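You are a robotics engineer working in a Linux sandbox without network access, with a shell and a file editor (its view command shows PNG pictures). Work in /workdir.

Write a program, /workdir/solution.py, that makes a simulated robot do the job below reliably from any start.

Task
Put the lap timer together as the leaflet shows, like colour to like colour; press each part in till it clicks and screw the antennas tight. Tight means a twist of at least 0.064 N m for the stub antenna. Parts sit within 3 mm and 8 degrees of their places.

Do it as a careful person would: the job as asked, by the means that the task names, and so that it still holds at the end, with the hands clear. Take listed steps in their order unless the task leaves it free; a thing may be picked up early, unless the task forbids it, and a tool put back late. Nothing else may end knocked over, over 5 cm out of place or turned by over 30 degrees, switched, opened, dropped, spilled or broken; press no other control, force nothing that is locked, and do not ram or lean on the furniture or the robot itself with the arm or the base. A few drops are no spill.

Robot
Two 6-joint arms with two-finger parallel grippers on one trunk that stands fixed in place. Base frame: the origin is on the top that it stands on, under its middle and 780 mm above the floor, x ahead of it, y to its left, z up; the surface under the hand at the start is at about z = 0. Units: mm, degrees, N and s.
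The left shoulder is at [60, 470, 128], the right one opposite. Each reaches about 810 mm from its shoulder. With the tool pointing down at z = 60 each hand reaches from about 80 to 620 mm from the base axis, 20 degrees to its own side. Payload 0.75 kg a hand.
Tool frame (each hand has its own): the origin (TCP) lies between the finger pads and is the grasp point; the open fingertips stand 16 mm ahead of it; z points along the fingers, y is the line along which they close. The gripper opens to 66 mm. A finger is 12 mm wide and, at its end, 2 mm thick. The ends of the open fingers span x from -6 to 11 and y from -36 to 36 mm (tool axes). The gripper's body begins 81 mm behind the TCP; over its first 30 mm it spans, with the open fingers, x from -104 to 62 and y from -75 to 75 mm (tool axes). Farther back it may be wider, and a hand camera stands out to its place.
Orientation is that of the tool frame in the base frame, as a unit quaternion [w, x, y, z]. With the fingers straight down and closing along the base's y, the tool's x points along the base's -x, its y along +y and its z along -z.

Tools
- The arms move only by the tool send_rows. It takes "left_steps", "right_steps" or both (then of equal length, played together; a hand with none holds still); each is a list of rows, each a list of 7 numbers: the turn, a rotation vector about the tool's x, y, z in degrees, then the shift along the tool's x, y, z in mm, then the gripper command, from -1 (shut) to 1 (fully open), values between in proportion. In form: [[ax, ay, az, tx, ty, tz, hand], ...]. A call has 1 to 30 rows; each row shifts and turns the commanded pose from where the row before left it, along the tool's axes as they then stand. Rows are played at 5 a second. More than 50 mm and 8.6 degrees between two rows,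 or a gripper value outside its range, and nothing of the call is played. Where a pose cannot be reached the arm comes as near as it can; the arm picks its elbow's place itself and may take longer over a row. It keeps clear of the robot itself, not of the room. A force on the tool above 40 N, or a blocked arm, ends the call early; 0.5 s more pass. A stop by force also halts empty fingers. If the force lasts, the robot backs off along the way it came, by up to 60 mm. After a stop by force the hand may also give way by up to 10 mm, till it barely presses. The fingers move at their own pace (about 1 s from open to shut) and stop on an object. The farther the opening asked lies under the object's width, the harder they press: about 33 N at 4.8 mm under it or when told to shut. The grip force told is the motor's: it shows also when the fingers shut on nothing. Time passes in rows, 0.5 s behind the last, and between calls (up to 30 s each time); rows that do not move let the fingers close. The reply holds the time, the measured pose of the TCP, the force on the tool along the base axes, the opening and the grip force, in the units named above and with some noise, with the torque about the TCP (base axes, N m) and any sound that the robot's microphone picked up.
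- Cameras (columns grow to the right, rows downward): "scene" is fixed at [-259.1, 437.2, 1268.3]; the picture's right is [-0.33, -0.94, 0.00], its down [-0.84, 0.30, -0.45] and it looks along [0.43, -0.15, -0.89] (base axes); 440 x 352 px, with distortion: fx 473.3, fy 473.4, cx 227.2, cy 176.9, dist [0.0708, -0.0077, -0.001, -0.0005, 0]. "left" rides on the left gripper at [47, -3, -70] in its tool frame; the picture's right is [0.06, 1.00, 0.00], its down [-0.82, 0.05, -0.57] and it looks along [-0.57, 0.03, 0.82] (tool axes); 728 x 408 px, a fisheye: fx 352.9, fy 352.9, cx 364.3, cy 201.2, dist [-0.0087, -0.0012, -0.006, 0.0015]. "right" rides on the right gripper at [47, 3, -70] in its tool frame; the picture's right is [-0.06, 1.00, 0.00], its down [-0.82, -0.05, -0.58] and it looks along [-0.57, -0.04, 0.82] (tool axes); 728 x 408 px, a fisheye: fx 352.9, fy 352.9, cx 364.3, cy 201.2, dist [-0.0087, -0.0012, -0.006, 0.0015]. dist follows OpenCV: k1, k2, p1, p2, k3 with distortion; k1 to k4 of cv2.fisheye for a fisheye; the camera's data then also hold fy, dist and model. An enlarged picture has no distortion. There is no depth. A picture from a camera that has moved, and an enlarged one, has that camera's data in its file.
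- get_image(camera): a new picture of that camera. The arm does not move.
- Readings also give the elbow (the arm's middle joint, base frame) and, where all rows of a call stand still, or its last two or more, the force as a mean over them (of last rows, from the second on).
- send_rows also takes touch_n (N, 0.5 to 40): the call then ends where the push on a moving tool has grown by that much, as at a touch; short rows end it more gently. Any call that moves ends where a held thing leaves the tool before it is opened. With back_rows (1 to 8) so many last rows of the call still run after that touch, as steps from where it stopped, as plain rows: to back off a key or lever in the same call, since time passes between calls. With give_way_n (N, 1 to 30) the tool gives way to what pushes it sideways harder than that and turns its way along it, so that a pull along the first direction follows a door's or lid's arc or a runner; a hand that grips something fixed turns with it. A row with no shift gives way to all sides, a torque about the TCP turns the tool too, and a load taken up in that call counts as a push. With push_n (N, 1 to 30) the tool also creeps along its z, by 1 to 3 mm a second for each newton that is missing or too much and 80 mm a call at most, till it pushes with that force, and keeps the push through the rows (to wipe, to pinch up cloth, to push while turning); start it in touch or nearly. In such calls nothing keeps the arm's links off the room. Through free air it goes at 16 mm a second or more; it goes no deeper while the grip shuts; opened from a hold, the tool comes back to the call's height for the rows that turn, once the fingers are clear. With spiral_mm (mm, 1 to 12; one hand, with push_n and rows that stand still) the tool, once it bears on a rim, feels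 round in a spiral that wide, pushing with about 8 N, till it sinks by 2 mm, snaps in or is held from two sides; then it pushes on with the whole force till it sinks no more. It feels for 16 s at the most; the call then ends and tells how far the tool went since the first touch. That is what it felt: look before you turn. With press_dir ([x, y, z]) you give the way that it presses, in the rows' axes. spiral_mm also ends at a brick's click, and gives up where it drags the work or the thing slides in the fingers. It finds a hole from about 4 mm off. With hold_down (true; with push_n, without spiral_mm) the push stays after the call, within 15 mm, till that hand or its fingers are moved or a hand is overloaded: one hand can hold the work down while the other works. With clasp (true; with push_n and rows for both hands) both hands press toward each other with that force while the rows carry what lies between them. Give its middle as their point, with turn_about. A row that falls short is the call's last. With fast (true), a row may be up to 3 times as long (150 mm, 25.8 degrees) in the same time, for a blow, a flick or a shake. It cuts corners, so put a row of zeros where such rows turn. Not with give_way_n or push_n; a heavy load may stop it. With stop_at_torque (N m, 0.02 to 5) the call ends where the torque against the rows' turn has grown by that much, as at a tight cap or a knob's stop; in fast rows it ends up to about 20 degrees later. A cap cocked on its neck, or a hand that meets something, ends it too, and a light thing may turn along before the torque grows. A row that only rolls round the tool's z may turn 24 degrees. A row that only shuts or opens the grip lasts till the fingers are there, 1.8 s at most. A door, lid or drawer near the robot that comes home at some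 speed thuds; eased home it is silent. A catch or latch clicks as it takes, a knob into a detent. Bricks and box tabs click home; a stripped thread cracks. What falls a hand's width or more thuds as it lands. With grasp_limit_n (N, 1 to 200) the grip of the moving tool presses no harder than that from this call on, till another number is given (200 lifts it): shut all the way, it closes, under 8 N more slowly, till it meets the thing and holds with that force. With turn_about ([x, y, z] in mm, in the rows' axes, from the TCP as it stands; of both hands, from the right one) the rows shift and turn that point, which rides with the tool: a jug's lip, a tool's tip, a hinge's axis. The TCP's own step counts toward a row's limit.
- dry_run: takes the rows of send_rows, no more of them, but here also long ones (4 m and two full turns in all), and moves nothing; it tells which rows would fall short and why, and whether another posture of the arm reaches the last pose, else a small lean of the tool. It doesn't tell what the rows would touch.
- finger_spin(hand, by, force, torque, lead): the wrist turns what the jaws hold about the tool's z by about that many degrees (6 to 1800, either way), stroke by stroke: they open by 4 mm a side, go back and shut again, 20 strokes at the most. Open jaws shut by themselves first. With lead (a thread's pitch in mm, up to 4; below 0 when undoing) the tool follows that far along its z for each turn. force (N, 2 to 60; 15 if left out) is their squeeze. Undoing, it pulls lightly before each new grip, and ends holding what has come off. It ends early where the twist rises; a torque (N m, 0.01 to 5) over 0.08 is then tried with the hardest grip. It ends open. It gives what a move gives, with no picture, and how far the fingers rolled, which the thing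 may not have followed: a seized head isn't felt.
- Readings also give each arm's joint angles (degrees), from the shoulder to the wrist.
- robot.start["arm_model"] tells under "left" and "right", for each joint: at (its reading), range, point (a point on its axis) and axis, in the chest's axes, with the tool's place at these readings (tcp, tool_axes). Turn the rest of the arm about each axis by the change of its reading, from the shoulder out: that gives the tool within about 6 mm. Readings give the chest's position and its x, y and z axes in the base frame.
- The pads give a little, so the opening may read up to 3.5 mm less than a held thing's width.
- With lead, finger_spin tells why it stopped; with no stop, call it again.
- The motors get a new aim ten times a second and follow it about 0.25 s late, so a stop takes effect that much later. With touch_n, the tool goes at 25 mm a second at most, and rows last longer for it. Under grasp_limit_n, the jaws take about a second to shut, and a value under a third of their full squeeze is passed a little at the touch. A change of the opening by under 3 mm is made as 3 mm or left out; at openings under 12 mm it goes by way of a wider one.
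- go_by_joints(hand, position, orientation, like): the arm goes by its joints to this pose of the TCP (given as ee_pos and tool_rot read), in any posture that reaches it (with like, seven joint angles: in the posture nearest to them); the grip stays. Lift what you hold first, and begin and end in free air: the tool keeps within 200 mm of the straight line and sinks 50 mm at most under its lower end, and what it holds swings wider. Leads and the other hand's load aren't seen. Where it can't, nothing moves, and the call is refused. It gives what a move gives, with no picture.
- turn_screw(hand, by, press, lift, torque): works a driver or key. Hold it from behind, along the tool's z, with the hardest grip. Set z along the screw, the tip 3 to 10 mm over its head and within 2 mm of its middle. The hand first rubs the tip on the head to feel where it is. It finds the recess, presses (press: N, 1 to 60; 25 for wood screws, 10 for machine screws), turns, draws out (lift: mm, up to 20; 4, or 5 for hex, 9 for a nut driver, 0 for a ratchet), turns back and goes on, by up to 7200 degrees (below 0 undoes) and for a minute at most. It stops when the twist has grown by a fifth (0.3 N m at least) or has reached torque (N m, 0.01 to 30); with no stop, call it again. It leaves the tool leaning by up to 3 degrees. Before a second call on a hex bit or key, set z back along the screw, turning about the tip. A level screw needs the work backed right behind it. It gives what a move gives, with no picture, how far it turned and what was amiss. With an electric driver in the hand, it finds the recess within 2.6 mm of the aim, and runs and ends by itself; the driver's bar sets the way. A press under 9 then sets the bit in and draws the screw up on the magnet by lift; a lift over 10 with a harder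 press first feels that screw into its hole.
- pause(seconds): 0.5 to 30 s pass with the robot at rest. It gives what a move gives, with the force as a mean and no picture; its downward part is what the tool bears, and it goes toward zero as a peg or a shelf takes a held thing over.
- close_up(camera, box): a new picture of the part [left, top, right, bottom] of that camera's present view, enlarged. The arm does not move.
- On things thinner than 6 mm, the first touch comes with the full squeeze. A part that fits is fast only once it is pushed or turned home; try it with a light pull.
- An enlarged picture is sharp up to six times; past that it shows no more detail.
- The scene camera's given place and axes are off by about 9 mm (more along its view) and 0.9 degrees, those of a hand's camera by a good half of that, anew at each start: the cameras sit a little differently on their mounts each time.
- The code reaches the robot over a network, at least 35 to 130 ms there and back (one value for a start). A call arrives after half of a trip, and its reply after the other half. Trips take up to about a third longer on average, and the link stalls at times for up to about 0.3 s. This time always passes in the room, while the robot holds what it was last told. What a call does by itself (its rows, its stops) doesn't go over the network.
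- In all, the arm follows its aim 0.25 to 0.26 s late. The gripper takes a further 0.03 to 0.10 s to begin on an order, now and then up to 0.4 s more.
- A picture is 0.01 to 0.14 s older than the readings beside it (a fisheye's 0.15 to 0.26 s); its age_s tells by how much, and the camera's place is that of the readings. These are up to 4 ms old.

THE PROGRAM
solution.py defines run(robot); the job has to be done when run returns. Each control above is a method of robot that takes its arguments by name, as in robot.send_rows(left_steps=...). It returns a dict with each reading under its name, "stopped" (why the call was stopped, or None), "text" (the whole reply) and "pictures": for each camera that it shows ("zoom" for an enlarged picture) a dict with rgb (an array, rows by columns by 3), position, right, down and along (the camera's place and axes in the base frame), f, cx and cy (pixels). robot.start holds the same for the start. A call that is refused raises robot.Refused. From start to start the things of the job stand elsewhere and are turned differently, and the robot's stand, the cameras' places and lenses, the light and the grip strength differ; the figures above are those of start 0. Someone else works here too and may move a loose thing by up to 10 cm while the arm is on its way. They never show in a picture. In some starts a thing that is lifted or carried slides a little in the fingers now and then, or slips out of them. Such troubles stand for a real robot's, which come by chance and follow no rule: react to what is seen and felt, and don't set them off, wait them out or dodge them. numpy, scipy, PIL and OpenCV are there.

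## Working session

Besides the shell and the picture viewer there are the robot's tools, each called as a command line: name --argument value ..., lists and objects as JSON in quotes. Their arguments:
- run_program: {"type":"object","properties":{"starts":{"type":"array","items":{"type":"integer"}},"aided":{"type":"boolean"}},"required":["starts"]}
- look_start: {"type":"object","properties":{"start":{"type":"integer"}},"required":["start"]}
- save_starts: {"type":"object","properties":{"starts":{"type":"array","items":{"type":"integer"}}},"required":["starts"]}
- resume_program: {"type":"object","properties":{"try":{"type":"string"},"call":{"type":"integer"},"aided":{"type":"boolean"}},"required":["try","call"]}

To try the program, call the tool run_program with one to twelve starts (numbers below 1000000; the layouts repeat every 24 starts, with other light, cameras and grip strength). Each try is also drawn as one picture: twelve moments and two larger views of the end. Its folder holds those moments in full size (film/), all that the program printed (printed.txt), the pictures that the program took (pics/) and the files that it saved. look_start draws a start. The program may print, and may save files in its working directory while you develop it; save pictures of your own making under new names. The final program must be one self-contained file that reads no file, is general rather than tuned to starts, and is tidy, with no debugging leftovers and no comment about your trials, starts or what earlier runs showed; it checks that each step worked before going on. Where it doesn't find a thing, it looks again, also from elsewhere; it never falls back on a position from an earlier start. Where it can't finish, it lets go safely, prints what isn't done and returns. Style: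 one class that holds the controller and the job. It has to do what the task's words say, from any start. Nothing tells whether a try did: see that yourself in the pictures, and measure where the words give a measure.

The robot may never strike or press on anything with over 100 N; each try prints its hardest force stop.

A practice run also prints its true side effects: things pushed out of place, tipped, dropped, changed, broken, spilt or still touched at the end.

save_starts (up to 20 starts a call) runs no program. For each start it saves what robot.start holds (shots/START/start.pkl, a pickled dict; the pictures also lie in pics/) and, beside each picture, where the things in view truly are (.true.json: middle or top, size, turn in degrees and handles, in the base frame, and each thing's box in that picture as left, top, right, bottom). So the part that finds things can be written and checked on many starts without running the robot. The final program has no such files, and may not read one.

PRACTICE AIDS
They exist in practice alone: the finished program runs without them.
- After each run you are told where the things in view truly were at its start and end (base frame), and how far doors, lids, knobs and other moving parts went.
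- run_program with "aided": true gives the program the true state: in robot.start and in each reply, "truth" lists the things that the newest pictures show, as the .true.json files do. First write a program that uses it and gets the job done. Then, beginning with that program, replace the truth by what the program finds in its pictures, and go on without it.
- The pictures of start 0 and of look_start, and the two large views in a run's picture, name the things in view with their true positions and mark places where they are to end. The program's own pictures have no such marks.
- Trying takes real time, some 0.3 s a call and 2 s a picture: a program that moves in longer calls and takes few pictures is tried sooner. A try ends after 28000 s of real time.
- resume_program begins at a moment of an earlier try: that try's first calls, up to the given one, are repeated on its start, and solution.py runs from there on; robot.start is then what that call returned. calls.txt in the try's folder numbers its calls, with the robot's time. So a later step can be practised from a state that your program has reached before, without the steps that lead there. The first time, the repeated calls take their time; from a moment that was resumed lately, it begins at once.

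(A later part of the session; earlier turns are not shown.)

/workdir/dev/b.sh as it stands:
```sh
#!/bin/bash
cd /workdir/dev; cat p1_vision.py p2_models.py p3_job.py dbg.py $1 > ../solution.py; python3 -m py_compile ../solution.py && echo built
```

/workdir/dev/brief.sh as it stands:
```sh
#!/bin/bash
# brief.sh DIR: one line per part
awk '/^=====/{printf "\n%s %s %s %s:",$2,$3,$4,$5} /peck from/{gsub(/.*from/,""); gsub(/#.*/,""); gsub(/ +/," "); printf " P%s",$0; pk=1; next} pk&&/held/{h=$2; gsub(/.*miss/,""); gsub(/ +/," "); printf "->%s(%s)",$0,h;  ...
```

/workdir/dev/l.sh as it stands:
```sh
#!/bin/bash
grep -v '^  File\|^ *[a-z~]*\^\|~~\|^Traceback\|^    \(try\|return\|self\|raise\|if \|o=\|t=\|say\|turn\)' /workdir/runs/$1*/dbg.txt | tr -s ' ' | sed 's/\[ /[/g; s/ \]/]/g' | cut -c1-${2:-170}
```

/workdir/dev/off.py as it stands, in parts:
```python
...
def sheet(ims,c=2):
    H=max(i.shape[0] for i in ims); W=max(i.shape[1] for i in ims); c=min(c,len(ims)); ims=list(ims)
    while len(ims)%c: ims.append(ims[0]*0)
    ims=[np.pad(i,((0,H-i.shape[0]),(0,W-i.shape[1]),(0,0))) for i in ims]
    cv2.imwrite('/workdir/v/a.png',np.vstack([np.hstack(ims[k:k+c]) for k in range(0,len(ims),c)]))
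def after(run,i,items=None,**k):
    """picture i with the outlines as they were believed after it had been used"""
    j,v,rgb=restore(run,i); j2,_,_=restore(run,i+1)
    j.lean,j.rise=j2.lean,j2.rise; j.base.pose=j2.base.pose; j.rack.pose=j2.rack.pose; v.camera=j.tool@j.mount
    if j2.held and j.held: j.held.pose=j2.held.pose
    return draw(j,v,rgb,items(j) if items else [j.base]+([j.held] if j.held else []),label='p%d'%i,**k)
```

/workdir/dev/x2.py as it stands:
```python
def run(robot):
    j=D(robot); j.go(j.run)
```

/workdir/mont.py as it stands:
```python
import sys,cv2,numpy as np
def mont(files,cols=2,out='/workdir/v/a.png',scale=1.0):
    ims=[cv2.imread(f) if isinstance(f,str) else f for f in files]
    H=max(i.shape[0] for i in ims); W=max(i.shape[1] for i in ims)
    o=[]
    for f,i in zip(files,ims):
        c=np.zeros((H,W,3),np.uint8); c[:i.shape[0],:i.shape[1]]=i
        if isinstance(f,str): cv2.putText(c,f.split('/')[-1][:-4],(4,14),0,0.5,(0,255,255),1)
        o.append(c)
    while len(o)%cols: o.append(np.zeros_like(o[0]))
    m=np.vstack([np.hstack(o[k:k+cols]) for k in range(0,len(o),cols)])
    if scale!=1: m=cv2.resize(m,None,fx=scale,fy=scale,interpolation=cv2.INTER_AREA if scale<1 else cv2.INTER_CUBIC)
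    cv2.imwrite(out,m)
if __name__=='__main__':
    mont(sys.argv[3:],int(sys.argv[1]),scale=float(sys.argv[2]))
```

```bash
cd /workdir/dev && cp p3_job.py old/p3_056.py; ./brief.sh ../runs/055_start113 | grep green | cut -c1-700; ./brief.sh ../runs/055_start115 | grep green| cut -c1-700;  ./brief.sh ../runs/055_start120 | grep beeper| cut -c1-900; ./brief.sh ../runs/055_start122 | tail -1| cut -c1-900; for d in ../runs/055_*; do ./brief.sh $d | grep '^hood' | tail -1 | cut -c1-160; done; grep -h 'limit' ../runs/055_*/dbg.txt | cut -c1-160
```

```text
green card #80 p22: P [ 0. -0.2 1.8] -> [-6.2 0.5 1. ] h 1.0(0.48) P [ 2.1 -3.2 8.1] -> [-1.5 -3.1 6. ] h 6.0(0.68) P [ 3.1 -2.7 5.8] -> [ 5. -3.4 4.8] h 4.8(0.79) P [ 4.8 -3.3 4.8] -> [ 4.9 -3.6 -0.3] h -0.3(0.71) P [-0.3 -0.5 2.3] -> [ 5.6 -3.8 -0.4] h -0.4(0.74) P [-1.6 -0.7 1. ] -> [ 1.1 0.1 -1.3] h -1.3(0.80) snap seat 1.00 185 [ 18.3 -19. 11.9 -9. 0.9 -179.6] off 0.5
green card #70 p22: P [1. 1.2 2.3] -> [-0.2 -0.1 -1. ] h -1.0(0.78) P [-0.7 -0. 0.7] -> [-0.3 -0. -1.1] h -1.1(0.78) P [-0.6 -0.1 1.1] -> [-0.4 -0.1 -1.3] h -1.3(0.77) P [ 0.5 -0. 2.8] -> [-0.1 -0.1 -1.6] h -1.6(0.70) snap seat 0.80 232 [ 18.5 -19.1 12.2 0.1 4.6 0.5] off 0.9
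beeper #177 p46 : P [-0.2 0.4 1.2] -> [ 0. 0.9 -0.1] h -0.1(0.92) P [-0.3 0.2 1.4] -> [ 0.5 -0.6 -0.2] h -0.2(0.78) P [-0.5 0.2 1.3] -> [-1.4 -0.2 0. ] h 0.0(1.00) P [0.3 0.3 2.1] -> [ 1.3 -1.1 -0. ] h -0.0(0.72) P [-0.5 0.3 2. ] -> [-0.7 0.6 0.1] h 0.1(0.92) P [-0.7 -0.6 1.4] -> [-0.9 0.5 3. ] h 3.0(0.70) P [0.3 0.1 1.3] -> [ 0.3 0.3 -1. ] h -1.0(1.00) P [-0.6 0.2 1.4] -> [-0.3 -0.3 -1.9] h -1.9(1.00) snap seat 1.00 18 [-13.5 -51. 10.4 -0.2 0.8 -15. ] off 0.2
antenna #579 p130 : P [1.2 0.5 1.5] -> [-0.2 -1.8 -1.4] h -1.4(0.91) P [-0.8 0.3 1.5] -> [ 1.3 -1.9 -1.4] h -1.4(0.90) P [-1.4 0. 1.9] -> [-0.2 -2.8 -0.9] h -0.9(0.88) P [0.6 0. 1.9] -> [ 1.2 -0.5 -1.5] h -1.5(0.91) P [-0.2 0.8 2.2] -> [ 0.1 -0.9 -0.7] h -0.7(0.91) P [-1.1 1.3 0.9] -> [ 0.6 -0.3 -0.9] h -0.9(0.92) P [-0.2 0.7 1. ] -> [ 2.6 0.9 -0.5] h -0.5(0.91) P [-1.5 -0.6 2.3] -> [-1.4 -0.6 -2.2] h -2.2(0.95) 220 220 220 220 201T 3T seat 0.92 217 [ 62.3 -66.1 27.4 0.1 -0.6 -0. ] off 0.8
hood #296 p79 : P [-6.4 -4.5 7.6] -> [-0.6 0.8 -3.3] h -3.3(0.89) snap seat 0.90 881 [-17.3 -0. 10.6 -0. -0.3 -0.1] off 0.1
hood #335 p85 : P [-5.7 -4.4 7.6] -> [-0.3 1.9 -4.3] h -4.3(0.87) snap [! call 367 ['heard: snap', 'stopped in row 11: the force on the tool passed its limit at
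hood #298 p83 : P [-6.3 -4. 6.4] -> [-0.2 0.5 -3.2] h -3.2(0.85) snap seat 0.92 887 [-17.3 -0. 10.6 -0. 0.2 0. ] off 0.1
hood #332 p88 : P [-5.7 -4. 8.2] -> [ 0.8 1.2 -4.9] h -4.9(0.91) snap seat 0.92 877 [-17.3 0. 10.4 0. -0.1 -0. ] off 0.1
hood #319 p85 : F P [-5.9 -3.6 8. ] -> [ 0.6 1.8 -3.8] h -3.8(0.88) snap seat 0.93 879 [-17.4 -0.1 10.5 -0.1 0.3 0.1] off 0.1
hood #318 p82 : P [-6.5 -3.6 7.9] -> [-1.5 2.3 -4.2] h -4.2(0.90) snap seat 0.94 877 [-17.3 0. 10.5 0. 0.1 -0. ] off 0.1
hood #302 p81 : P [-6.1 -4.5 8.8] -> [ 0.9 1.5 -2. ] h -2.0(0.88) snap seat 0.90 879 [-17.6 -0. 10.6 -0. 0.7 0. ] off 0.3
hood #276 p76 : P [-6.2 -3.9 8.2] -> [-0.1 1.1 -4.2] h -4.2(0.85) snap seat 0.94 884 [-17.4 0. 10.5 0. 0.3 0. ] off 0.1
hood #373 p93 : P [-6.5 -4.5 7.8] -> [ 0.4 0.8 -4.2] h -4.2(0.86) snap seat 0.93 881 [-17.4 0. 10.5 0. 0.2 0. ] off 0.1
hood #293 p79 : SLID P [-6.4 -4.3 8. ] -> [ 0.2 1.5 -3.4] h -3.4(0.89) snap seat 0.93 886 [ -17.5 0. 10.6 -0.8 0. -179.9] off 0.3
hood #300 p79 : P [-7.7 -4.2 8.1] -> [ 0.3 0.2 -3.8] h -3.8(0.89) snap seat 0.89 877 [-17.4 -0. 10.5 -0. 0.3 0. ] off 0.1
   ! call 367 ['heard: snap', 'stopped in row 11: the force on the tool passed its limit at 42 N (the readings are from after the stop)']
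```

```bash
cd /workdir/dev && ./l.sh 055_start113 200 | awk '/===== green/{p=1} /===== blue/{p=0} p' | grep -v ' rack ' | cut -c1-170; cat > t48.py <<'E'
from off import *
sheet([after('055_start113',i,box=(190,230,350,350),s=1.1,gain=1.5) for i in range(27,35)],4)
E
python3 t48.py
```

```text
===== green card #80 p22
 grip cost 26 tool [183.5 -6.9 47.6 0.5 12. -4.9] open 42 0.1s
 travelled 6s #83 t 117.4 tool [197.4 -7.6 101.8 0.3 11. -4.7] F [0.69, -1.41, 2.59] T [0.18, 0.03, 0.0] w 41.8 elb 267.8
 p22 sight 0.92/179 [-78.9 -68.9 4.8 -0.1 -0. 0.1]
 p23 sight 0.90/216 [-78.9 -69. 4.8 -0.1 0.1 -0.]
 p24 sight 0.81/286 [-78.7 -69. 4.7 -0.1 -0.1 -0.4]
 reached [-0.2 -0.9 -0.9]
 grip #90 t 124.1 tool [193.4 -3.3 46.3 0.3 11.9 -5.2] F [0.43, 0.17, 3.63] T [0.06, 0.01, -0.06] w 25.1 elb 262.1
 travelled 11s #94 t 134.1 tool [309.5 267.6 90.7 -16.6 2.3 174.4] F [1.13, -0.33, 2.65] T [0.09, 0.16, 0.06] w 25.1 elb 452.0
 p25 base 0.71 316 [299.5 288.6 -4.6] lean [-2.2 0.1] rise -1.4 
 held 0.88 0.88/5 [6.5 -0.1 -41. 0. -11.7 0.1] miss [-5.3 -2.3 28.1] h 28.1
 p26 base 0.70 317 [299.5 288.7 -4.5] lean [-2.2 -0.1] rise -1.2 
 held 0.72 0.73/13 [6.5 -0.1 -41. 0.1 -11.8 0.1] miss [0.7 0.6 14.7] h 14.7
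 p27 base 0.71 296 [299.8 288.4 -4.9] lean [-2.2 -0.2] rise -0.9 
 held 0.75 0.75/5 [6.2 -0.1 -41.1 0.1 -11.2 0.1] miss [0.1 1.4 6.8] h 6.8
 peck from [0. -0.2 1.8] #105
 p28 base 0.74 250 [299.9 288.4 -4.9] lean [-2. -0.2] rise -1.3 
 held 0.48 0.67/13 SLID[1.3 -0.7 -3.4 -0.3 -12. -0.2] [11.7 -0.6 -35.6 0.3 -23.8 0.2] miss [-6.2 0.5 1.] h 1.0
 peck from [2.1 -3.2 8.1] #113
 p29 base 0.62 260 [304.5 288.3 -5.1] lean [-2.2 -0.2] rise -2.0 multi 0.17 
 held 0.68 0.85/13 SLID[2.1 -0.6 -3. -0.7 -1.7 -0.2] [10.4 -0.8 -32.2 1.1 -25.5 0.3] miss [-1.5 -3.1 6.] h 6.0
 BEARS [-6.4, 5.8, 15.4] #116
 peck from [3.1 -2.7 5.8] #116
 p30 base 0.68 221 [304.7 288.7 -5.1] lean [-2.4 -0.3] rise -1.9 
 held 0.79 0.80/5 [10.8 -0.8 -32.1 1.1 -26.3 0.2] miss [5. -3.4 4.8] h 4.8
 BEARS [6.1, -4.5, 15.6] #120
 peck from [4.8 -3.3 4.8] #120
 p31 base 0.64 224 [304.5 288.3 -5.1] lean [-2.5 -0.3] rise -2.2 
 held 0.71 0.79/5 SLID[-2.4 0.6 4.3 0.1 -0.4 0.] [13. -0.3 -36.4 1. -25.9 0.3] miss [4.9 -3.6 -0.3] h -0.3
 peck from [-0.3 -0.5 2.3] #128
 p32 base 0.74 237 [300.8 291.4 -6.1] lean [-2.6 -0.4] rise -2.6 multi 0.20 
 held 0.74 0.82/13 [13.2 -0.1 -36.4 1. -26.2 0.3] miss [5.6 -3.8 -0.4] h -0.4
 peck from [-1.6 -0.7 1.] #136
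 p33 base 0.69 242 [300.3 290.7 -6.2] lean [-2.7 -0.5] rise -2.3 
 held 0.80 0.80/5 [12.9 -0. -36.5 1. -26.1 0.3] miss [1.1 0.1 -1.3] h -1.3
 p34 base 0.66 233 [300.4 290.5 -6.3] lean [-2.8 -0.4] rise -2.4 
 held 0.82 0.82/5 [12.8 -0. -36.6 1. -26. 0.3] miss [1.2 0.1 -2.5] h -2.5
 before #140 t 190.8 tool [313.1 269.4 56.3 -39.4 0.8 168.8] F [-2.9, 0.7, 5.0] T [0.16, 0.12, 0.14] w 25.1 elb 445.9
 ! call 141 ['heard: snap', "stopped in row 15: touch"]
 pushed #142 t 196.4 tool [313.1 270.3 49.7 -39.9 0.9 168.9] F [2.68, -0.08, -3.48] T [-0.23, -0.24, -0.21] w 25.1 elb 443.0
 p35 base 0.69 364 [298.2 290.8 -6.4] lean [-2.4 -0.4] rise -2.9 
 seat 1.00 185 [18.3 -19. 11.9 -9. 0.9 -179.6] off 0.5
```

View /workdir/v/a.png

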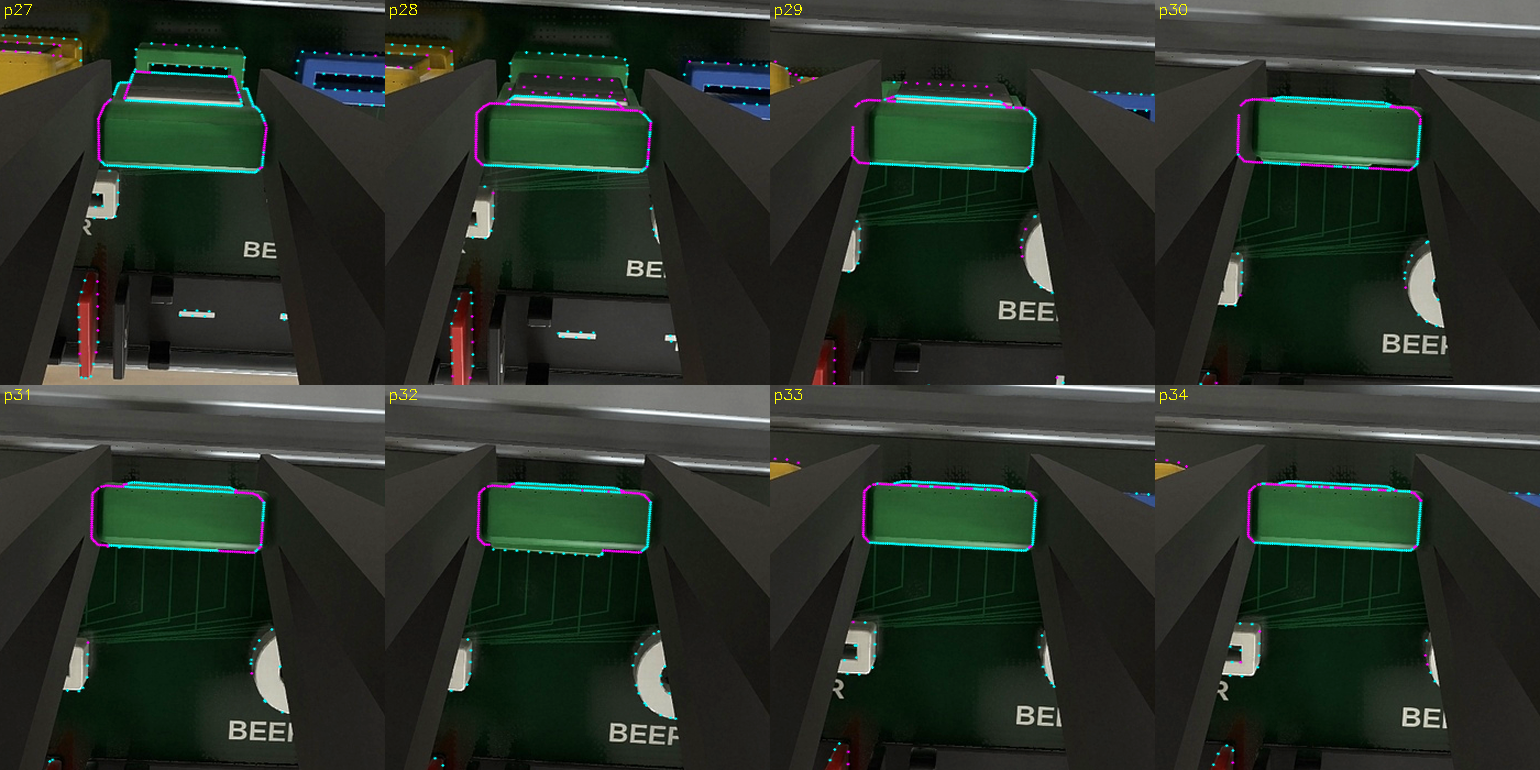

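```bash
cd /workdir/dev && ./b.sh x2.py
```

```text
built
```

run_program --starts '[124,125,126,127,128,129,130,131,132,133,134,135]'

```text
start 124: the program ran to its end; ended at 997 s after 677 calls; force stops 0; side effects: none; picture: runs/057_start124/film.png
truly, at the start (base frame, mm): red receiver card middle [193.0, 42.0, 24.0], turned -90.0 degrees; yellow receiver card middle [193.0, 134.0, 24.0], turned -90.0 degrees; green receiver card middle [193.0, -4.0, 24.0], turned -90.0 degrees; blue receiver card middle [193.0, 88.0, 24.0], turned -90.0 degrees; processor card middle [239.0, 107.0, 24.0], turned -90.0 degrees; round beeper middle [96.0, 246.0, 11.0], turned -158.0 degrees; purple cell middle [399.0, 49.0, 9.0], turned -88.0 degrees; purple cell middle [441.0, -27.0, 9.0], turned -79.0 degrees; timer hood middle [308.0, 504.0, 32.0], turned 24.0 degrees; stub antenna middle [353.0, 134.0, 39.0], turned -90.0 degrees; stub antenna middle [353.0, 88.0, 39.0], turned -90.0 degrees; stub antenna middle [353.0, 42.0, 39.0], turned -90.0 degrees; stub antenna middle [353.0, -4.0, 39.0], turned -90.0 degrees; timer leaflet middle [557.0, 376.0, 133.0], turned -97.0 degrees; timer base middle [297.0, 290.0, 18.0], turned -90.0 degrees; timer parts rack middle [272.0, 65.0, 10.0], turned -90.0 degrees
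truly, at the end (base frame, mm): red receiver card middle [299.0, 359.0, 32.0], turned -87.0 degrees; yellow receiver card middle [300.0, 321.0, 32.0], turned -87.0 degrees; green receiver card middle [303.0, 283.0, 32.0], turned -86.0 degrees; blue receiver card middle [305.0, 245.0, 31.0], turned -87.0 degrees; processor card middle [265.0, 327.0, 31.0], turned -86.0 degrees; purple cell middle [229.0, 337.0, 23.0], turned -87.0 degrees; purple cell middle [234.0, 259.0, 23.0], turned -86.0 degrees; timer hood middle [267.0, 300.0, 43.0], turned -86.0 degrees; stub antenna middle [341.0, 371.0, 63.0], turned -81.0 degrees; stub antenna middle [344.0, 327.0, 63.0], turned -91.0 degrees; stub antenna middle [347.0, 283.0, 63.0], turned -86.0 degrees; stub antenna middle [349.0, 239.0, 63.0], turned -148.0 degrees; spare motor middle [311.0, -453.0, 20.0], turned -35.0 degrees; timer leaflet middle [557.0, 376.0, 133.0], turned -97.0 degrees; flight battery middle [367.0, -350.0, 19.0], turned -90.0 degrees; spare motor middle [305.0, -497.0, 20.0], turned -110.0 degrees
The lap timer is put together.

start 125: the program ran to its end; ended at 1216 s after 837 calls; force stops 0; side effects: none; picture: runs/057_start125/film.png
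truly, at the start (base frame, mm): red receiver card middle [243.0, 60.0, 24.0], turned -94.0 degrees; yellow receiver card middle [250.0, 152.0, 24.0], turned -94.0 degrees; green receiver card middle [240.0, 15.0, 24.0], turned -94.0 degrees; blue receiver card middle [247.0, 106.0, 24.0], turned -94.0 degrees; processor card middle [293.0, 122.0, 24.0], turned -94.0 degrees; round beeper middle [222.0, 279.0, 11.0], turned 138.0 degrees; purple cell middle [438.0, 1.0, 9.0], turned 72.0 degrees; purple cell middle [199.0, 161.0, 9.0], turned 62.0 degrees; timer hood middle [285.0, 488.0, 32.0], turned 145.0 degrees; stub antenna middle [409.0, 141.0, 39.0], turned -94.0 degrees; stub antenna middle [406.0, 95.0, 39.0], turned -94.0 degrees; stub antenna middle [403.0, 49.0, 39.0], turned -94.0 degrees; stub antenna middle [400.0, 3.0, 39.0], turned -94.0 degrees; timer parts rack middle [323.0, 78.0, 10.0], turned -94.0 degrees; timer base middle [347.0, 290.0, 18.0], turned -90.0 degrees; flight battery middle [417.0, -250.0, 19.0], turned -90.0 degrees
truly, at the end (base frame, mm): red receiver card middle [361.0, 354.0, 32.0], turned -91.0 degrees; yellow receiver card middle [360.0, 316.0, 31.0], turned -92.0 degrees; green receiver card middle [359.0, 278.0, 31.0], turned -92.0 degrees; blue receiver card middle [357.0, 240.0, 32.0], turned -91.0 degrees; processor card middle [326.0, 325.0, 31.0], turned -92.0 degrees; round beeper middle [325.0, 247.0, 23.0], turned 170.0 degrees; purple cell middle [290.0, 338.0, 23.0], turned -92.0 degrees; purple cell middle [288.0, 260.0, 23.0], turned -92.0 degrees; timer hood middle [324.0, 298.0, 43.0], turned 88.0 degrees; stub antenna middle [405.0, 362.0, 63.0], turned -51.0 degrees; stub antenna middle [404.0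, 318.0, 63.0], turned -97.0 degrees; stub antenna middle [402.0, 274.0, 63.0], turned -156.0 degrees; stub antenna middle [401.0, 230.0, 63.0], turned -136.0 degrees; spare motor middle [362.0, -453.0, 20.0], turned -35.0 degrees; spare motor middle [355.0, -497.0, 20.0], turned -110.0 degrees; spare arm middle [289.0, -505.0, 5.0], turned -90.0 degrees
Trouble: the beeper is not where it was.
Trouble: the beeper is not where it was.
Trouble: the beeper is not where it was.
Trouble: the beeper is not where it was.
The lap timer is put together.

start 126: the program ran to its end; ended at 1123 s after 706 calls; force stops 0; side effects: none; picture: runs/057_start126/film.png
truly, at the start (base frame, mm): red receiver card middle [193.0, 42.0, 24.0], turned -90.0 degrees; yellow receiver card middle [193.0, 134.0, 24.0], turned -90.0 degrees; green receiver card middle [193.0, -4.0, 24.0], turned -90.0 degrees; blue receiver card middle [193.0, 88.0, 24.0], turned -90.0 degrees; processor card middle [238.0, 107.0, 24.0], turned -90.0 degrees; round beeper middle [249.0, 186.0, 11.0], turned -178.0 degrees; purple cell middle [177.0, 202.0, 9.0], turned 113.0 degrees; purple cell middle [147.0, 70.0, 9.0], turned -113.0 degrees; timer hood middle [232.0, 498.0, 32.0], turned 94.0 degrees; stub antenna middle [353.0, 134.0, 39.0], turned -90.0 degrees; stub antenna middle [353.0, 88.0, 39.0], turned -90.0 degrees; stub antenna middle [353.0, 42.0, 39.0], turned -90.0 degrees; stub antenna middle [353.0, -4.0, 39.0], turned -90.0 degrees; charger start key middle [501.0, -473.0, 42.0], slid to -0.0 (shut 0.0, open 2.0); charger mode dial middle [509.0, -534.0, 49.0], turned to 0.0 degrees (shut 0.0, open 270.0); charging tile middle [409.0, -498.0, 3.0],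 turned -90.0 degrees
truly, at the end (base frame, mm): red receiver card middle [309.0, 352.0, 32.0], turned -89.0 degrees; yellow receiver card middle [311.0, 314.0, 31.0], turned -87.0 degrees; green receiver card middle [313.0, 276.0, 31.0], turned -87.0 degrees; blue receiver card middle [314.0, 238.0, 31.0], turned -87.0 degrees; processor card middle [276.0, 320.0, 31.0], turned -87.0 degrees; round beeper middle [282.0, 243.0, 23.0], turned -157.0 degrees; purple cell middle [240.0, 331.0, 23.0], turned -88.0 degrees; purple cell middle [244.0, 253.0, 23.0], turned -88.0 degrees; timer hood middle [277.0, 293.0, 43.0], turned 93.0 degrees; stub antenna middle [352.0, 363.0, 63.0], turned -87.0 degrees; stub antenna middle [354.0, 319.0, 63.0], turned -81.0 degrees; stub antenna middle [357.0, 275.0, 63.0], turned -102.0 degrees; stub antenna middle [359.0, 231.0, 63.0], turned 168.0 degrees; spare motor middle [312.0, -453.0, 20.0], turned -35.0 degrees; spare motor middle [305.0, -497.0, 20.0], turned -110.0 degrees; flight battery middle [367.0, -350.0, 19.0], turned -90.0 degrees
truly, parts that move: charger start key slides from 0 (shut) to 2 (open) mm: -0 at the start, -0 to -0 on the way, -0 at the end; charger mode dial turns from 0 (shut) to 270 (open) degrees: 0 at the start, 0 to 0 on the way, 0 at the end
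Trouble: the hand did not get to the cell.
The lap timer is put together.

start 127: the program ran to its end; ended at 954 s after 603 calls; force stops 0; side effects: none; picture: runs/057_start127/film.png
truly, at the start (base frame, mm): red receiver card middle [156.0, 67.0, 24.0], turned -94.0 degrees; yellow receiver card middle [162.0, 159.0, 24.0], turned -94.0 degrees; green receiver card middle [153.0, 21.0, 24.0], turned -94.0 degrees; blue receiver card middle [159.0, 113.0, 24.0], turned -94.0 degrees; processor card middle [205.0, 129.0, 24.0], turned -94.0 degrees; round beeper middle [422.0, 69.0, 11.0], turned -178.0 degrees; purple cell middle [158.0, 318.0, 9.0], turned 110.0 degrees; purple cell middle [397.0, 136.0, 9.0], turned -101.0 degrees; timer hood middle [254.0, 513.0, 32.0], turned -79.0 degrees; stub antenna middle [321.0, 149.0, 39.0], turned -94.0 degrees; stub antenna middle [318.0, 103.0, 39.0], turned -94.0 degrees; stub antenna middle [316.0, 57.0, 39.0], turned -94.0 degrees; stub antenna middle [313.0, 11.0, 39.0], turned -94.0 degrees; charger start key middle [501.0, -473.0, 42.0], slid to -0.0 (shut 0.0, open 2.0); charger mode dial middle [509.0, -534.0, 49.0], turned to 0.0 degrees (shut 0.0, open 270.0); charging tile middle [409.0, -498.0, 3.0], turned -90.0 degrees
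truly, at the end (base frame, mm): red receiver card middle [307.0, 357.0, 32.0], turned -92.0 degrees; yellow receiver card middle [307.0, 319.0, 32.0], turned -92.0 degrees; green receiver card middle [305.0, 281.0, 32.0], turned -91.0 degrees; blue receiver card middle [305.0, 243.0, 32.0], turned -90.0 degrees; processor card middle [272.0, 328.0, 31.0], turned -91.0 degrees; round beeper middle [273.0, 250.0, 23.0], turned -149.0 degrees; purple cell middle [235.0, 263.0, 23.0], turned -90.0 degrees; purple cell middle [237.0, 341.0, 23.0], turned -91.0 degrees; timer hood middle [271.0, 301.0, 43.0], turned -91.0 degrees; stub antenna middle [352.0, 365.0, 63.0], turned -61.0 degrees; stub antenna middle [351.0, 321.0, 63.0], turned -129.0 degrees; stub antenna middle [350.0, 277.0, 63.0], turned -140.0 degrees; stub antenna middle [349.0, 233.0, 63.0], turned -85.0 degrees; spare motor middle [312.0, -453.0, 20.0], turned -35.0 degrees; spare motor middle [305.0, -497.0, 20.0], turned -110.0 degrees; flight battery middle [367.0, -350.0, 19.0], turned -90.0 degrees
truly, parts that move: charger start key slides from 0 (shut) to 2 (open) mm: -0 at the start, -0 to -0 on the way, -0 at the end; charger mode dial turns from 0 (shut) to 270 (open) degrees: 0 at the start, 0 to 0 on the way, 0 at the end
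The lap timer is put together.

start 128: the program ran to its end; ended at 647 s after 410 calls; force stops 0; side effects: none; picture: runs/057_start128/film.png
truly, at the start (base frame, mm): red receiver card middle [193.0, 42.0, 24.0], turned -90.0 degrees; yellow receiver card middle [193.0, 134.0, 24.0], turned -90.0 degrees; green receiver card middle [193.0, -4.0, 24.0], turned -90.0 degrees; blue receiver card middle [193.0, 88.0, 24.0], turned -90.0 degrees; processor card middle [238.0, 107.0, 24.0], turned -90.0 degrees; round beeper middle [240.0, 15.0, 16.0], turned -90.0 degrees; purple cell middle [186.0, 178.0, 9.0], turned -175.0 degrees; purple cell middle [152.0, 8.0, 9.0], turned 78.0 degrees; timer hood middle [332.0, 549.0, 32.0], turned 82.0 degrees; stub antenna middle [353.0, 134.0, 39.0], turned -90.0 degrees; stub antenna middle [353.0, 88.0, 39.0], turned -90.0 degrees; stub antenna middle [353.0, 42.0, 39.0], turned -90.0 degrees; stub antenna middle [353.0, -4.0, 39.0], turned -90.0 degrees; charger start key middle [501.0, -473.0, 42.0], slid to -0.0 (shut 0.0, open 2.0); charger mode dial middle [509.0, -534.0, 49.0], turned to 0.0 degrees (shut 0.0, open 270.0); charging tile middle [409.0, -498.0, 3.0], turned -90.0 degrees
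truly, at the end (base frame, mm): red receiver card middle [310.0, 352.0, 32.0], turned -93.0 degrees; yellow receiver card middle [310.0, 314.0, 31.0], turned -91.0 degrees; green receiver card middle [308.0, 276.0, 32.0], turned -91.0 degrees; blue receiver card middle [307.0, 237.0, 32.0], turned -91.0 degrees; processor card middle [275.0, 322.0, 31.0], turned -91.0 degrees; round beeper middle [275.0, 244.0, 23.0], turned -19.0 degrees; purple cell middle [240.0, 335.0, 23.0], turned -91.0 degrees; purple cell middle [150.0, 8.0, 9.0], turned 82.0 degrees; timer hood middle [332.0, 549.0, 32.0], turned 82.0 degrees; stub antenna middle [347.0, 136.0, 39.0], turned -91.0 degrees; stub antenna middle [347.0, 90.0, 39.0], turned -91.0 degrees; stub antenna middle [346.0, 44.0, 39.0], turned -91.0 degrees; stub antenna middle [345.0, -2.0, 39.0], turned -91.0 degrees; spare motor middle [312.0, -453.0, 20.0], turned -35.0 degrees; flight battery middle [367.0, -350.0, 19.0], turned -90.0 degrees; spare motor middle [305.0, -497.0, 20.0], turned -110.0 degrees
truly, parts that move: charger start key slides from 0 (shut) to 2 (open) mm: -0 at the start, -0 to -0 on the way, -0 at the end; charger mode dial turns from 0 (shut) to 270 (open) degrees: 0 at the start, 0 to 0 on the way, 0 at the end
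Trouble: the cell slipped out of the fingers.
Trouble: the hand did not get to the cell.
Trouble: the hand did not get to the cell.
Trouble: the hand did not get to the cell.
Trouble: the hand did not get to the cell.
Trouble: the hand did not get to the cell.
Trouble: the hand did not get to the cell.
Trouble: the hand did not get to the cell.
Trouble: the hand did not get to the cell.
Not fitted: cell, hood, antenna, antenna, antenna, antenna.

start 129: the program ran to its end; ended at 1179 s after 743 calls; force stops 0; side effects: none; picture: runs/057_start129/film.png
truly, at the start (base frame, mm): red receiver card middle [206.0, 44.0, 24.0], turned -88.0 degrees; yellow receiver card middle [202.0, 136.0, 24.0], turned -88.0 degrees; green receiver card middle [208.0, -2.0, 24.0], turned -88.0 degrees; blue receiver card middle [204.0, 90.0, 24.0], turned -88.0 degrees; processor card middle [249.0, 111.0, 24.0], turned -88.0 degrees; round beeper middle [165.0, 247.0, 11.0], turned 121.0 degrees; purple cell middle [446.0, 8.0, 9.0], turned -175.0 degrees; purple cell middle [355.0, -36.0, 9.0], turned 1.0 degrees; timer hood middle [307.0, 544.0, 32.0], turned -105.0 degrees; stub antenna middle [362.0, 143.0, 39.0], turned -88.0 degrees; stub antenna middle [364.0, 97.0, 39.0], turned -88.0 degrees; stub antenna middle [366.0, 51.0, 39.0], turned -88.0 degrees; stub antenna middle [368.0, 5.0, 39.0], turned -88.0 degrees; timer parts rack middle [284.0, 71.0, 10.0], turned -88.0 degrees; timer base middle [297.0, 290.0, 18.0], turned -90.0 degrees; flight battery middle [367.0, -250.0, 19.0], turned -90.0 degrees
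truly, at the end (base frame, mm): red receiver card middle [315.0, 353.0, 31.0], turned -92.0 degrees; yellow receiver card middle [314.0, 315.0, 32.0], turned -92.0 degrees; green receiver card middle [312.0, 277.0, 31.0], turned -92.0 degrees; blue receiver card middle [311.0, 239.0, 31.0], turned -92.0 degrees; processor card middle [279.0, 325.0, 31.0], turned -92.0 degrees; round beeper middle [279.0, 246.0, 23.0], turned 134.0 degrees; purple cell middle [242.0, 260.0, 23.0], turned -92.0 degrees; purple cell middle [244.0, 338.0, 23.0], turned -91.0 degrees; timer hood middle [278.0, 298.0, 43.0], turned -92.0 degrees; stub antenna middle [359.0, 361.0, 63.0], turned -75.0 degrees; stub antenna middle [358.0, 317.0, 63.0], turned -123.0 degrees; stub antenna middle [356.0, 273.0, 63.0], turned -106.0 degrees; stub antenna middle [355.0, 229.0, 63.0], turned -138.0 degrees; timer leaflet middle [526.0, 406.0, 133.0], turned -95.0 degrees; spare motor middle [311.0, -453.0, 20.0], turned -35.0 degrees; spare motor middle [305.0, -497.0, 20.0], turned -110.0 degrees
The lap timer is put together.

start 130: the program ran to its end; ended at 981 s after 645 calls; force stops 0; side effects: none; picture: runs/057_start130/film.png
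truly, at the start (base frame, mm): red receiver card middle [210.0, 62.0, 24.0], turned -96.0 degrees; yellow receiver card middle [220.0, 154.0, 24.0], turned -96.0 degrees; green receiver card middle [206.0, 17.0, 24.0], turned -96.0 degrees; blue receiver card middle [215.0, 108.0, 24.0], turned -96.0 degrees; processor card middle [262.0, 123.0, 24.0], turned -96.0 degrees; round beeper middle [155.0, 71.0, 11.0], turned -9.0 degrees; purple cell middle [163.0, 259.0, 9.0], turned 156.0 degrees; purple cell middle [307.0, 28.0, 22.0], turned -96.0 degrees; timer hood middle [290.0, 527.0, 32.0], turned -117.0 degrees; stub antenna middle [379.0, 138.0, 39.0], turned -96.0 degrees; stub antenna middle [374.0, 92.0, 39.0], turned -96.0 degrees; stub antenna middle [370.0, 47.0, 39.0], turned -96.0 degrees; stub antenna middle [365.0, 1.0, 39.0], turned -96.0 degrees; charger start key middle [501.0, -473.0, 42.0], slid to -0.0 (shut 0.0, open 2.0); charger mode dial middle [509.0, -534.0, 49.0], turned to 0.0 degrees (shut 0.0, open 270.0); charging tile middle [409.0, -498.0, 3.0], turned -90.0 degrees
truly, at the end (base frame, mm): red receiver card middle [305.0, 358.0, 32.0], turned -91.0 degrees; yellow receiver card middle [305.0, 320.0, 32.0], turned -90.0 degrees; blue receiver card middle [306.0, 244.0, 32.0], turned -89.0 degrees; processor card middle [270.0, 328.0, 31.0], turned -89.0 degrees; purple cell middle [234.0, 340.0, 23.0], turned -89.0 degrees; purple cell middle [235.0, 262.0, 23.0], turned -89.0 degrees; timer hood middle [270.0, 301.0, 43.0], turned -89.0 degrees; stub antenna middle [348.0, 368.0, 63.0], turned -52.0 degrees; stub antenna middle [349.0, 324.0, 63.0], turned -98.0 degrees; stub antenna middle [349.0, 280.0, 63.0], turned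 -168.0 degrees; stub antenna middle [350.0, 236.0, 63.0], turned -147.0 degrees; spare motor middle [312.0, -453.0, 20.0], turned -35.0 degrees; flight battery middle [367.0, -350.0, 19.0], turned -90.0 degrees; spare motor middle [305.0, -497.0, 20.0], turned -110.0 degrees; teal battery's plug middle [367.0, -392.0, 5.0], turned -90.0 degrees; spare parts tray middle [277.0, -505.0, 9.0], turned -90.0 degrees
truly, parts that move: charger start key slides from 0 (shut) to 2 (open) mm: -0 at the start, -0 to -0 on the way, -0 at the end; charger mode dial turns from 0 (shut) to 270 (open) degrees: 0 at the start, 0 to 0 on the way, 0 at the end
The lap timer is put together.

start 131: the program ran to its end; ended at 1146 s after 733 calls; force stops 0; side effects: none; picture: runs/057_start131/film.png
truly, at the start (base frame, mm): red receiver card middle [222.0, 67.0, 24.0], turned -92.0 degrees; yellow receiver card middle [226.0, 159.0, 24.0], turned -92.0 degrees; green receiver card middle [220.0, 21.0, 24.0], turned -92.0 degrees; blue receiver card middle [224.0, 113.0, 24.0], turned -92.0 degrees; processor card middle [270.0, 130.0, 24.0], turned -92.0 degrees; round beeper middle [170.0, 61.0, 11.0], turned -95.0 degrees; purple cell middle [451.0, 11.0, 9.0], turned -57.0 degrees; purple cell middle [156.0, 208.0, 9.0], turned -58.0 degrees; timer hood middle [313.0, 517.0, 32.0], turned -116.0 degrees; stub antenna middle [386.0, 153.0, 39.0], turned -92.0 degrees; stub antenna middle [384.0, 107.0, 39.0], turned -92.0 degrees; stub antenna middle [382.0, 61.0, 39.0], turned -92.0 degrees; stub antenna middle [380.0, 15.0, 39.0], turned -92.0 degrees; timer parts rack middle [301.0, 87.0, 10.0], turned -92.0 degrees; timer base middle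 [297.0, 290.0, 18.0], turned -90.0 degrees; timer leaflet middle [580.0, 298.0, 133.0], turned -96.0 degrees
truly, at the end (base frame, mm): red receiver card middle [304.0, 357.0, 32.0], turned -91.0 degrees; yellow receiver card middle [304.0, 319.0, 32.0], turned -91.0 degrees; green receiver card middle [304.0, 281.0, 32.0], turned -89.0 degrees; blue receiver card middle [304.0, 243.0, 32.0], turned -89.0 degrees; processor card middle [269.0, 327.0, 31.0], turned -90.0 degrees; round beeper middle [272.0, 249.0, 23.0], turned 151.0 degrees; purple cell middle [234.0, 339.0, 23.0], turned -90.0 degrees; purple cell middle [234.0, 261.0, 23.0], turned -90.0 degrees; timer hood middle [269.0, 300.0, 43.0], turned -90.0 degrees; stub antenna middle [348.0, 367.0, 63.0], turned -68.0 degrees; stub antenna middle [348.0, 323.0, 63.0], turned -98.0 degrees; stub antenna middle [348.0, 279.0, 63.0], turned -89.0 degrees; stub antenna middle [348.0, 235.0, 63.0], turned -129.0 degrees; spare motor middle [311.0, -453.0, 20.0], turned -35.0 degrees; spare motor middle [305.0, -497.0, 20.0], turned -110.0 degrees; flight battery middle [367.0, -350.0, 19.0], turned -90.0 degrees
Trouble: the cell slipped out of the fingers.
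The lap timer is put together.

start 132: the program ran to its end; ended at 977 s after 629 calls; force stops 0; side effects: none; picture: runs/057_start132/film.png
truly, at the start (base frame, mm): red receiver card middle [181.0, 64.0, 24.0], turned -97.0 degrees; yellow receiver card middle [191.0, 155.0, 24.0], turned -97.0 degrees; green receiver card middle [175.0, 18.0, 24.0], turned -97.0 degrees; blue receiver card middle [186.0, 110.0, 24.0], turned -97.0 degrees; processor card middle [233.0, 123.0, 24.0], turned -97.0 degrees; round beeper middle [493.0, 49.0, 11.0], turned 167.0 degrees; purple cell middle [288.0, 123.0, 22.0], turned -97.0 degrees; purple cell middle [291.0, -35.0, 18.0], turned -83.0 degrees; timer hood middle [234.0, 498.0, 32.0], turned -96.0 degrees; stub antenna middle [350.0, 137.0, 39.0], turned -97.0 degrees; stub antenna middle [345.0, 91.0, 39.0], turned -97.0 degrees; stub antenna middle [340.0, 45.0, 39.0], turned -97.0 degrees; stub antenna middle [334.0, 0.0, 39.0], turned -97.0 degrees; charger start key middle [501.0, -473.0, 42.0], slid to -0.0 (shut 0.0, open 2.0); charger mode dial middle [509.0, -534.0, 49.0], turned to 0.0 degrees (shut 0.0, open 270.0); orange battery's plug middle [541.0, -534.0, 66.0], turned -90.0 degrees
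truly, at the end (base frame, mm): red receiver card middle [306.0, 359.0, 32.0], turned -90.0 degrees; yellow receiver card middle [307.0, 321.0, 32.0], turned -90.0 degrees; green receiver card middle [306.0, 283.0, 31.0], turned -89.0 degrees; blue receiver card middle [307.0, 245.0, 32.0], turned -89.0 degrees; processor card middle [272.0, 328.0, 31.0], turned -89.0 degrees; purple cell middle [236.0, 340.0, 23.0], turned -89.0 degrees; purple cell middle [237.0, 262.0, 23.0], turned -88.0 degrees; timer hood middle [271.0, 301.0, 43.0], turned -89.0 degrees; stub antenna middle [350.0, 368.0, 63.0], turned -69.0 degrees; stub antenna middle [350.0, 324.0, 63.0], turned -119.0 degrees; stub antenna middle [351.0, 280.0, 63.0], turned -105.0 degrees; stub antenna middle [351.0, 236.0, 63.0], turned -136.0 degrees; timer leaflet middle [528.0, 350.0, 133.0], turned -81.0 degrees; spare motor middle [312.0, -453.0, 20.0], turned -35.0 degrees; spare motor middle [305.0, -497.0, 20.0], turned -110.0 degrees; flight battery middle [367.0, -350.0, 19.0], turned -90.0 degrees
truly, parts that move: charger start key slides from 0 (shut) to 2 (open) mm: -0 at the start, -0 to -0 on the way, -0 at the end; charger mode dial turns from 0 (shut) to 270 (open) degrees: 0 at the start, 0 to 0 on the way, 0 at the end
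The lap timer is put together.

start 133: the program ran to its end; ended at 260 s after 145 calls; force stops 0; side effects: none; picture: runs/057_start133/film.png
truly, at the start (base frame, mm): red receiver card middle [211.0, 52.0, 24.0], turned -89.0 degrees; yellow receiver card middle [210.0, 144.0, 24.0], turned -89.0 degrees; green receiver card middle [212.0, 6.0, 24.0], turned -89.0 degrees; blue receiver card middle [210.0, 98.0, 24.0], turned -89.0 degrees; processor card middle [255.0, 118.0, 24.0], turned -89.0 degrees; round beeper middle [150.0, -13.0, 11.0], turned 143.0 degrees; purple cell middle [401.0, 63.0, 9.0], turned -88.0 degrees; purple cell middle [288.0, 111.0, 22.0], turned 90.0 degrees; timer hood middle [320.0, 479.0, 32.0], turned 160.0 degrees; stub antenna middle [370.0, 147.0, 39.0], turned -89.0 degrees; stub antenna middle [370.0, 101.0, 39.0], turned -89.0 degrees; stub antenna middle [371.0, 55.0, 39.0], turned -89.0 degrees; stub antenna middle [372.0, 9.0, 39.0], turned -89.0 degrees; timer parts rack middle [289.0, 76.0, 10.0], turned -89.0 degrees; timer base middle [297.0, 290.0, 18.0], turned -90.0 degrees; flight battery middle [367.0, -250.0, 19.0], turned -90.0 degrees
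truly, at the end (base frame, mm): red receiver card middle [313.0, 349.0, 31.0], turned -89.0 degrees; yellow receiver card middle [313.0, 310.0, 32.0], turned -90.0 degrees; green receiver card middle [324.0, 278.0, 25.0], turned 0.0 degrees; blue receiver card middle [210.0, 98.0, 24.0], turned -89.0 degrees; processor card middle [255.0, 118.0, 24.0], turned -89.0 degrees; round beeper middle [150.0, -13.0, 11.0], turned 143.0 degrees; purple cell middle [401.0, 63.0, 9.0], turned -88.0 degrees; purple cell middle [289.0, 111.0, 22.0], turned 90.0 degrees; timer hood middle [320.0, 479.0, 32.0], turned 160.0 degrees; stub antenna middle [370.0, 147.0, 39.0], turned -89.0 degrees; stub antenna middle [370.0, 101.0, 39.0], turned -89.0 degrees; stub antenna middle [371.0, 55.0, 39.0], turned -89.0 degrees; stub antenna middle [372.0, 9.0, 39.0], turned -89.0 degrees; spare motor middle [311.0, -453.0, 20.0], turned -35.0 degrees; spare motor middle [305.0, -497.0, 20.0], turned -110.0 degrees; flight battery middle [367.0, -350.0, 19.0], turned -90.0 degrees
Trouble: the green card slipped out of the fingers.
Trouble: the green card lies so that it cannot be gripped.
Trouble: the green card lies so that it cannot be gripped.
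Trouble: the green card lies so that it cannot be gripped.
Trouble: the green card lies so that it cannot be gripped.
Trouble: the green card lies so that it cannot be gripped.
Trouble: the green card lies so that it cannot be gripped.
Trouble: the green card lies so that it cannot be gripped.
Not fitted: green card, blue card, processor, beeper, cell, cell, hood, antenna, antenna, antenna, antenna.

start 134: the program ran to its end; ended at 1029 s after 653 calls; force stops 0; side effects: none; picture: runs/057_start134/film.png
truly, at the start (base frame, mm): red receiver card middle [193.0, 42.0, 24.0], turned -90.0 degrees; yellow receiver card middle [193.0, 134.0, 24.0], turned -90.0 degrees; green receiver card middle [193.0, -4.0, 24.0], turned -90.0 degrees; blue receiver card middle [193.0, 88.0, 24.0], turned -90.0 degrees; processor card middle [239.0, 107.0, 24.0], turned -90.0 degrees; round beeper middle [147.0, 84.0, 11.0], turned 4.0 degrees; purple cell middle [154.0, 185.0, 9.0], turned 179.0 degrees; purple cell middle [231.0, -44.0, 18.0], turned 93.0 degrees; timer hood middle [397.0, 521.0, 32.0], turned -114.0 degrees; stub antenna middle [353.0, 134.0, 39.0], turned -90.0 degrees; stub antenna middle [353.0, 88.0, 39.0], turned -90.0 degrees; stub antenna middle [353.0, 42.0, 39.0], turned -90.0 degrees; stub antenna middle [353.0, -4.0, 39.0], turned -90.0 degrees; timer parts rack middle [272.0, 65.0, 10.0], turned -90.0 degrees; flight battery middle [367.0, -250.0, 19.0], turned -90.0 degrees; timer base middle [297.0, 290.0, 18.0], turned -90.0 degrees
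truly, at the end (base frame, mm): red receiver card middle [308.0, 356.0, 32.0], turned -90.0 degrees; yellow receiver card middle [308.0, 318.0, 31.0], turned -89.0 degrees; green receiver card middle [308.0, 280.0, 31.0], turned -90.0 degrees; blue receiver card middle [308.0, 242.0, 32.0], turned -89.0 degrees; processor card middle [273.0, 325.0, 31.0], turned -90.0 degrees; round beeper middle [277.0, 247.0, 23.0], turned -9.0 degrees; purple cell middle [238.0, 259.0, 23.0], turned -90.0 degrees; purple cell middle [238.0, 337.0, 23.0], turned -90.0 degrees; timer hood middle [273.0, 298.0, 43.0], turned -89.0 degrees; stub antenna middle [351.0, 365.0, 63.0], turned -68.0 degrees; stub antenna middle [352.0, 321.0, 63.0], turned -134.0 degrees; stub antenna middle [352.0, 277.0, 63.0], turned -128.0 degrees; stub antenna middle [353.0, 233.0, 63.0], turned -134.0 degrees; spare motor middle [311.0, -453.0, 20.0], turned -35.0 degrees; spare motor middle [305.0, -497.0, 20.0], turned -110.0 degrees; flight battery middle [367.0, -350.0, 19.0], turned -90.0 degrees
Trouble: the cell is not where it was.
The lap timer is put together.

start 135: the program ran to its end; ended at 1195 s after 760 calls; force stops 0; side effects: none; picture: runs/057_start135/film.png
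truly, at the start (base frame, mm): red receiver card middle [193.0, 42.0, 24.0], turned -90.0 degrees; yellow receiver card middle [193.0, 134.0, 24.0], turned -90.0 degrees; green receiver card middle [193.0, -4.0, 24.0], turned -90.0 degrees; blue receiver card middle [193.0, 88.0, 24.0], turned -90.0 degrees; processor card middle [238.0, 107.0, 24.0], turned -90.0 degrees; round beeper middle [411.0, 256.0, 11.0], turned 37.0 degrees; purple cell middle [146.0, -28.0, 9.0], turned -62.0 degrees; purple cell middle [414.0, 26.0, 9.0], turned 84.0 degrees; timer hood middle [311.0, 534.0, 32.0], turned -15.0 degrees; stub antenna middle [353.0, 134.0, 39.0], turned -90.0 degrees; stub antenna middle [353.0, 88.0, 39.0], turned -90.0 degrees; stub antenna middle [353.0, 42.0, 39.0], turned -90.0 degrees; stub antenna middle [353.0, -4.0, 39.0], turned -90.0 degrees; timer parts rack middle [272.0, 65.0, 10.0], turned -90.0 degrees; flight battery middle [367.0, -250.0, 19.0], turned -90.0 degrees; anticlockwise spare propeller middle [482.0, -191.0, 4.0], turned -90.0 degrees
truly, at the end (base frame, mm): red receiver card middle [310.0, 361.0, 32.0], turned -91.0 degrees; yellow receiver card middle [310.0, 323.0, 32.0], turned -91.0 degrees; green receiver card middle [309.0, 284.0, 33.0], turned 89.0 degrees; blue receiver card middle [309.0, 247.0, 32.0], turned 90.0 degrees; processor card middle [275.0, 331.0, 31.0], turned -90.0 degrees; round beeper middle [277.0, 253.0, 23.0], turned -167.0 degrees; purple cell middle [239.0, 265.0, 23.0], turned -90.0 degrees; purple cell middle [239.0, 343.0, 23.0], turned -91.0 degrees; timer hood middle [274.0, 304.0, 43.0], turned -90.0 degrees; stub antenna middle [354.0, 370.0, 63.0], turned -81.0 degrees; stub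 antenna middle [353.0, 326.0, 63.0], turned -100.0 degrees; stub antenna middle [353.0, 282.0, 63.0], turned -90.0 degrees; stub antenna middle [353.0, 238.0, 63.0], turned -102.0 degrees; spare motor middle [312.0, -453.0, 20.0], turned -35.0 degrees; spare motor middle [305.0, -497.0, 20.0], turned -110.0 degrees; flight battery middle [367.0, -350.0, 19.0], turned -90.0 degrees
Trouble: the beeper is not where it was.
Trouble: the beeper is not where it was.
The lap timer is put together.
```

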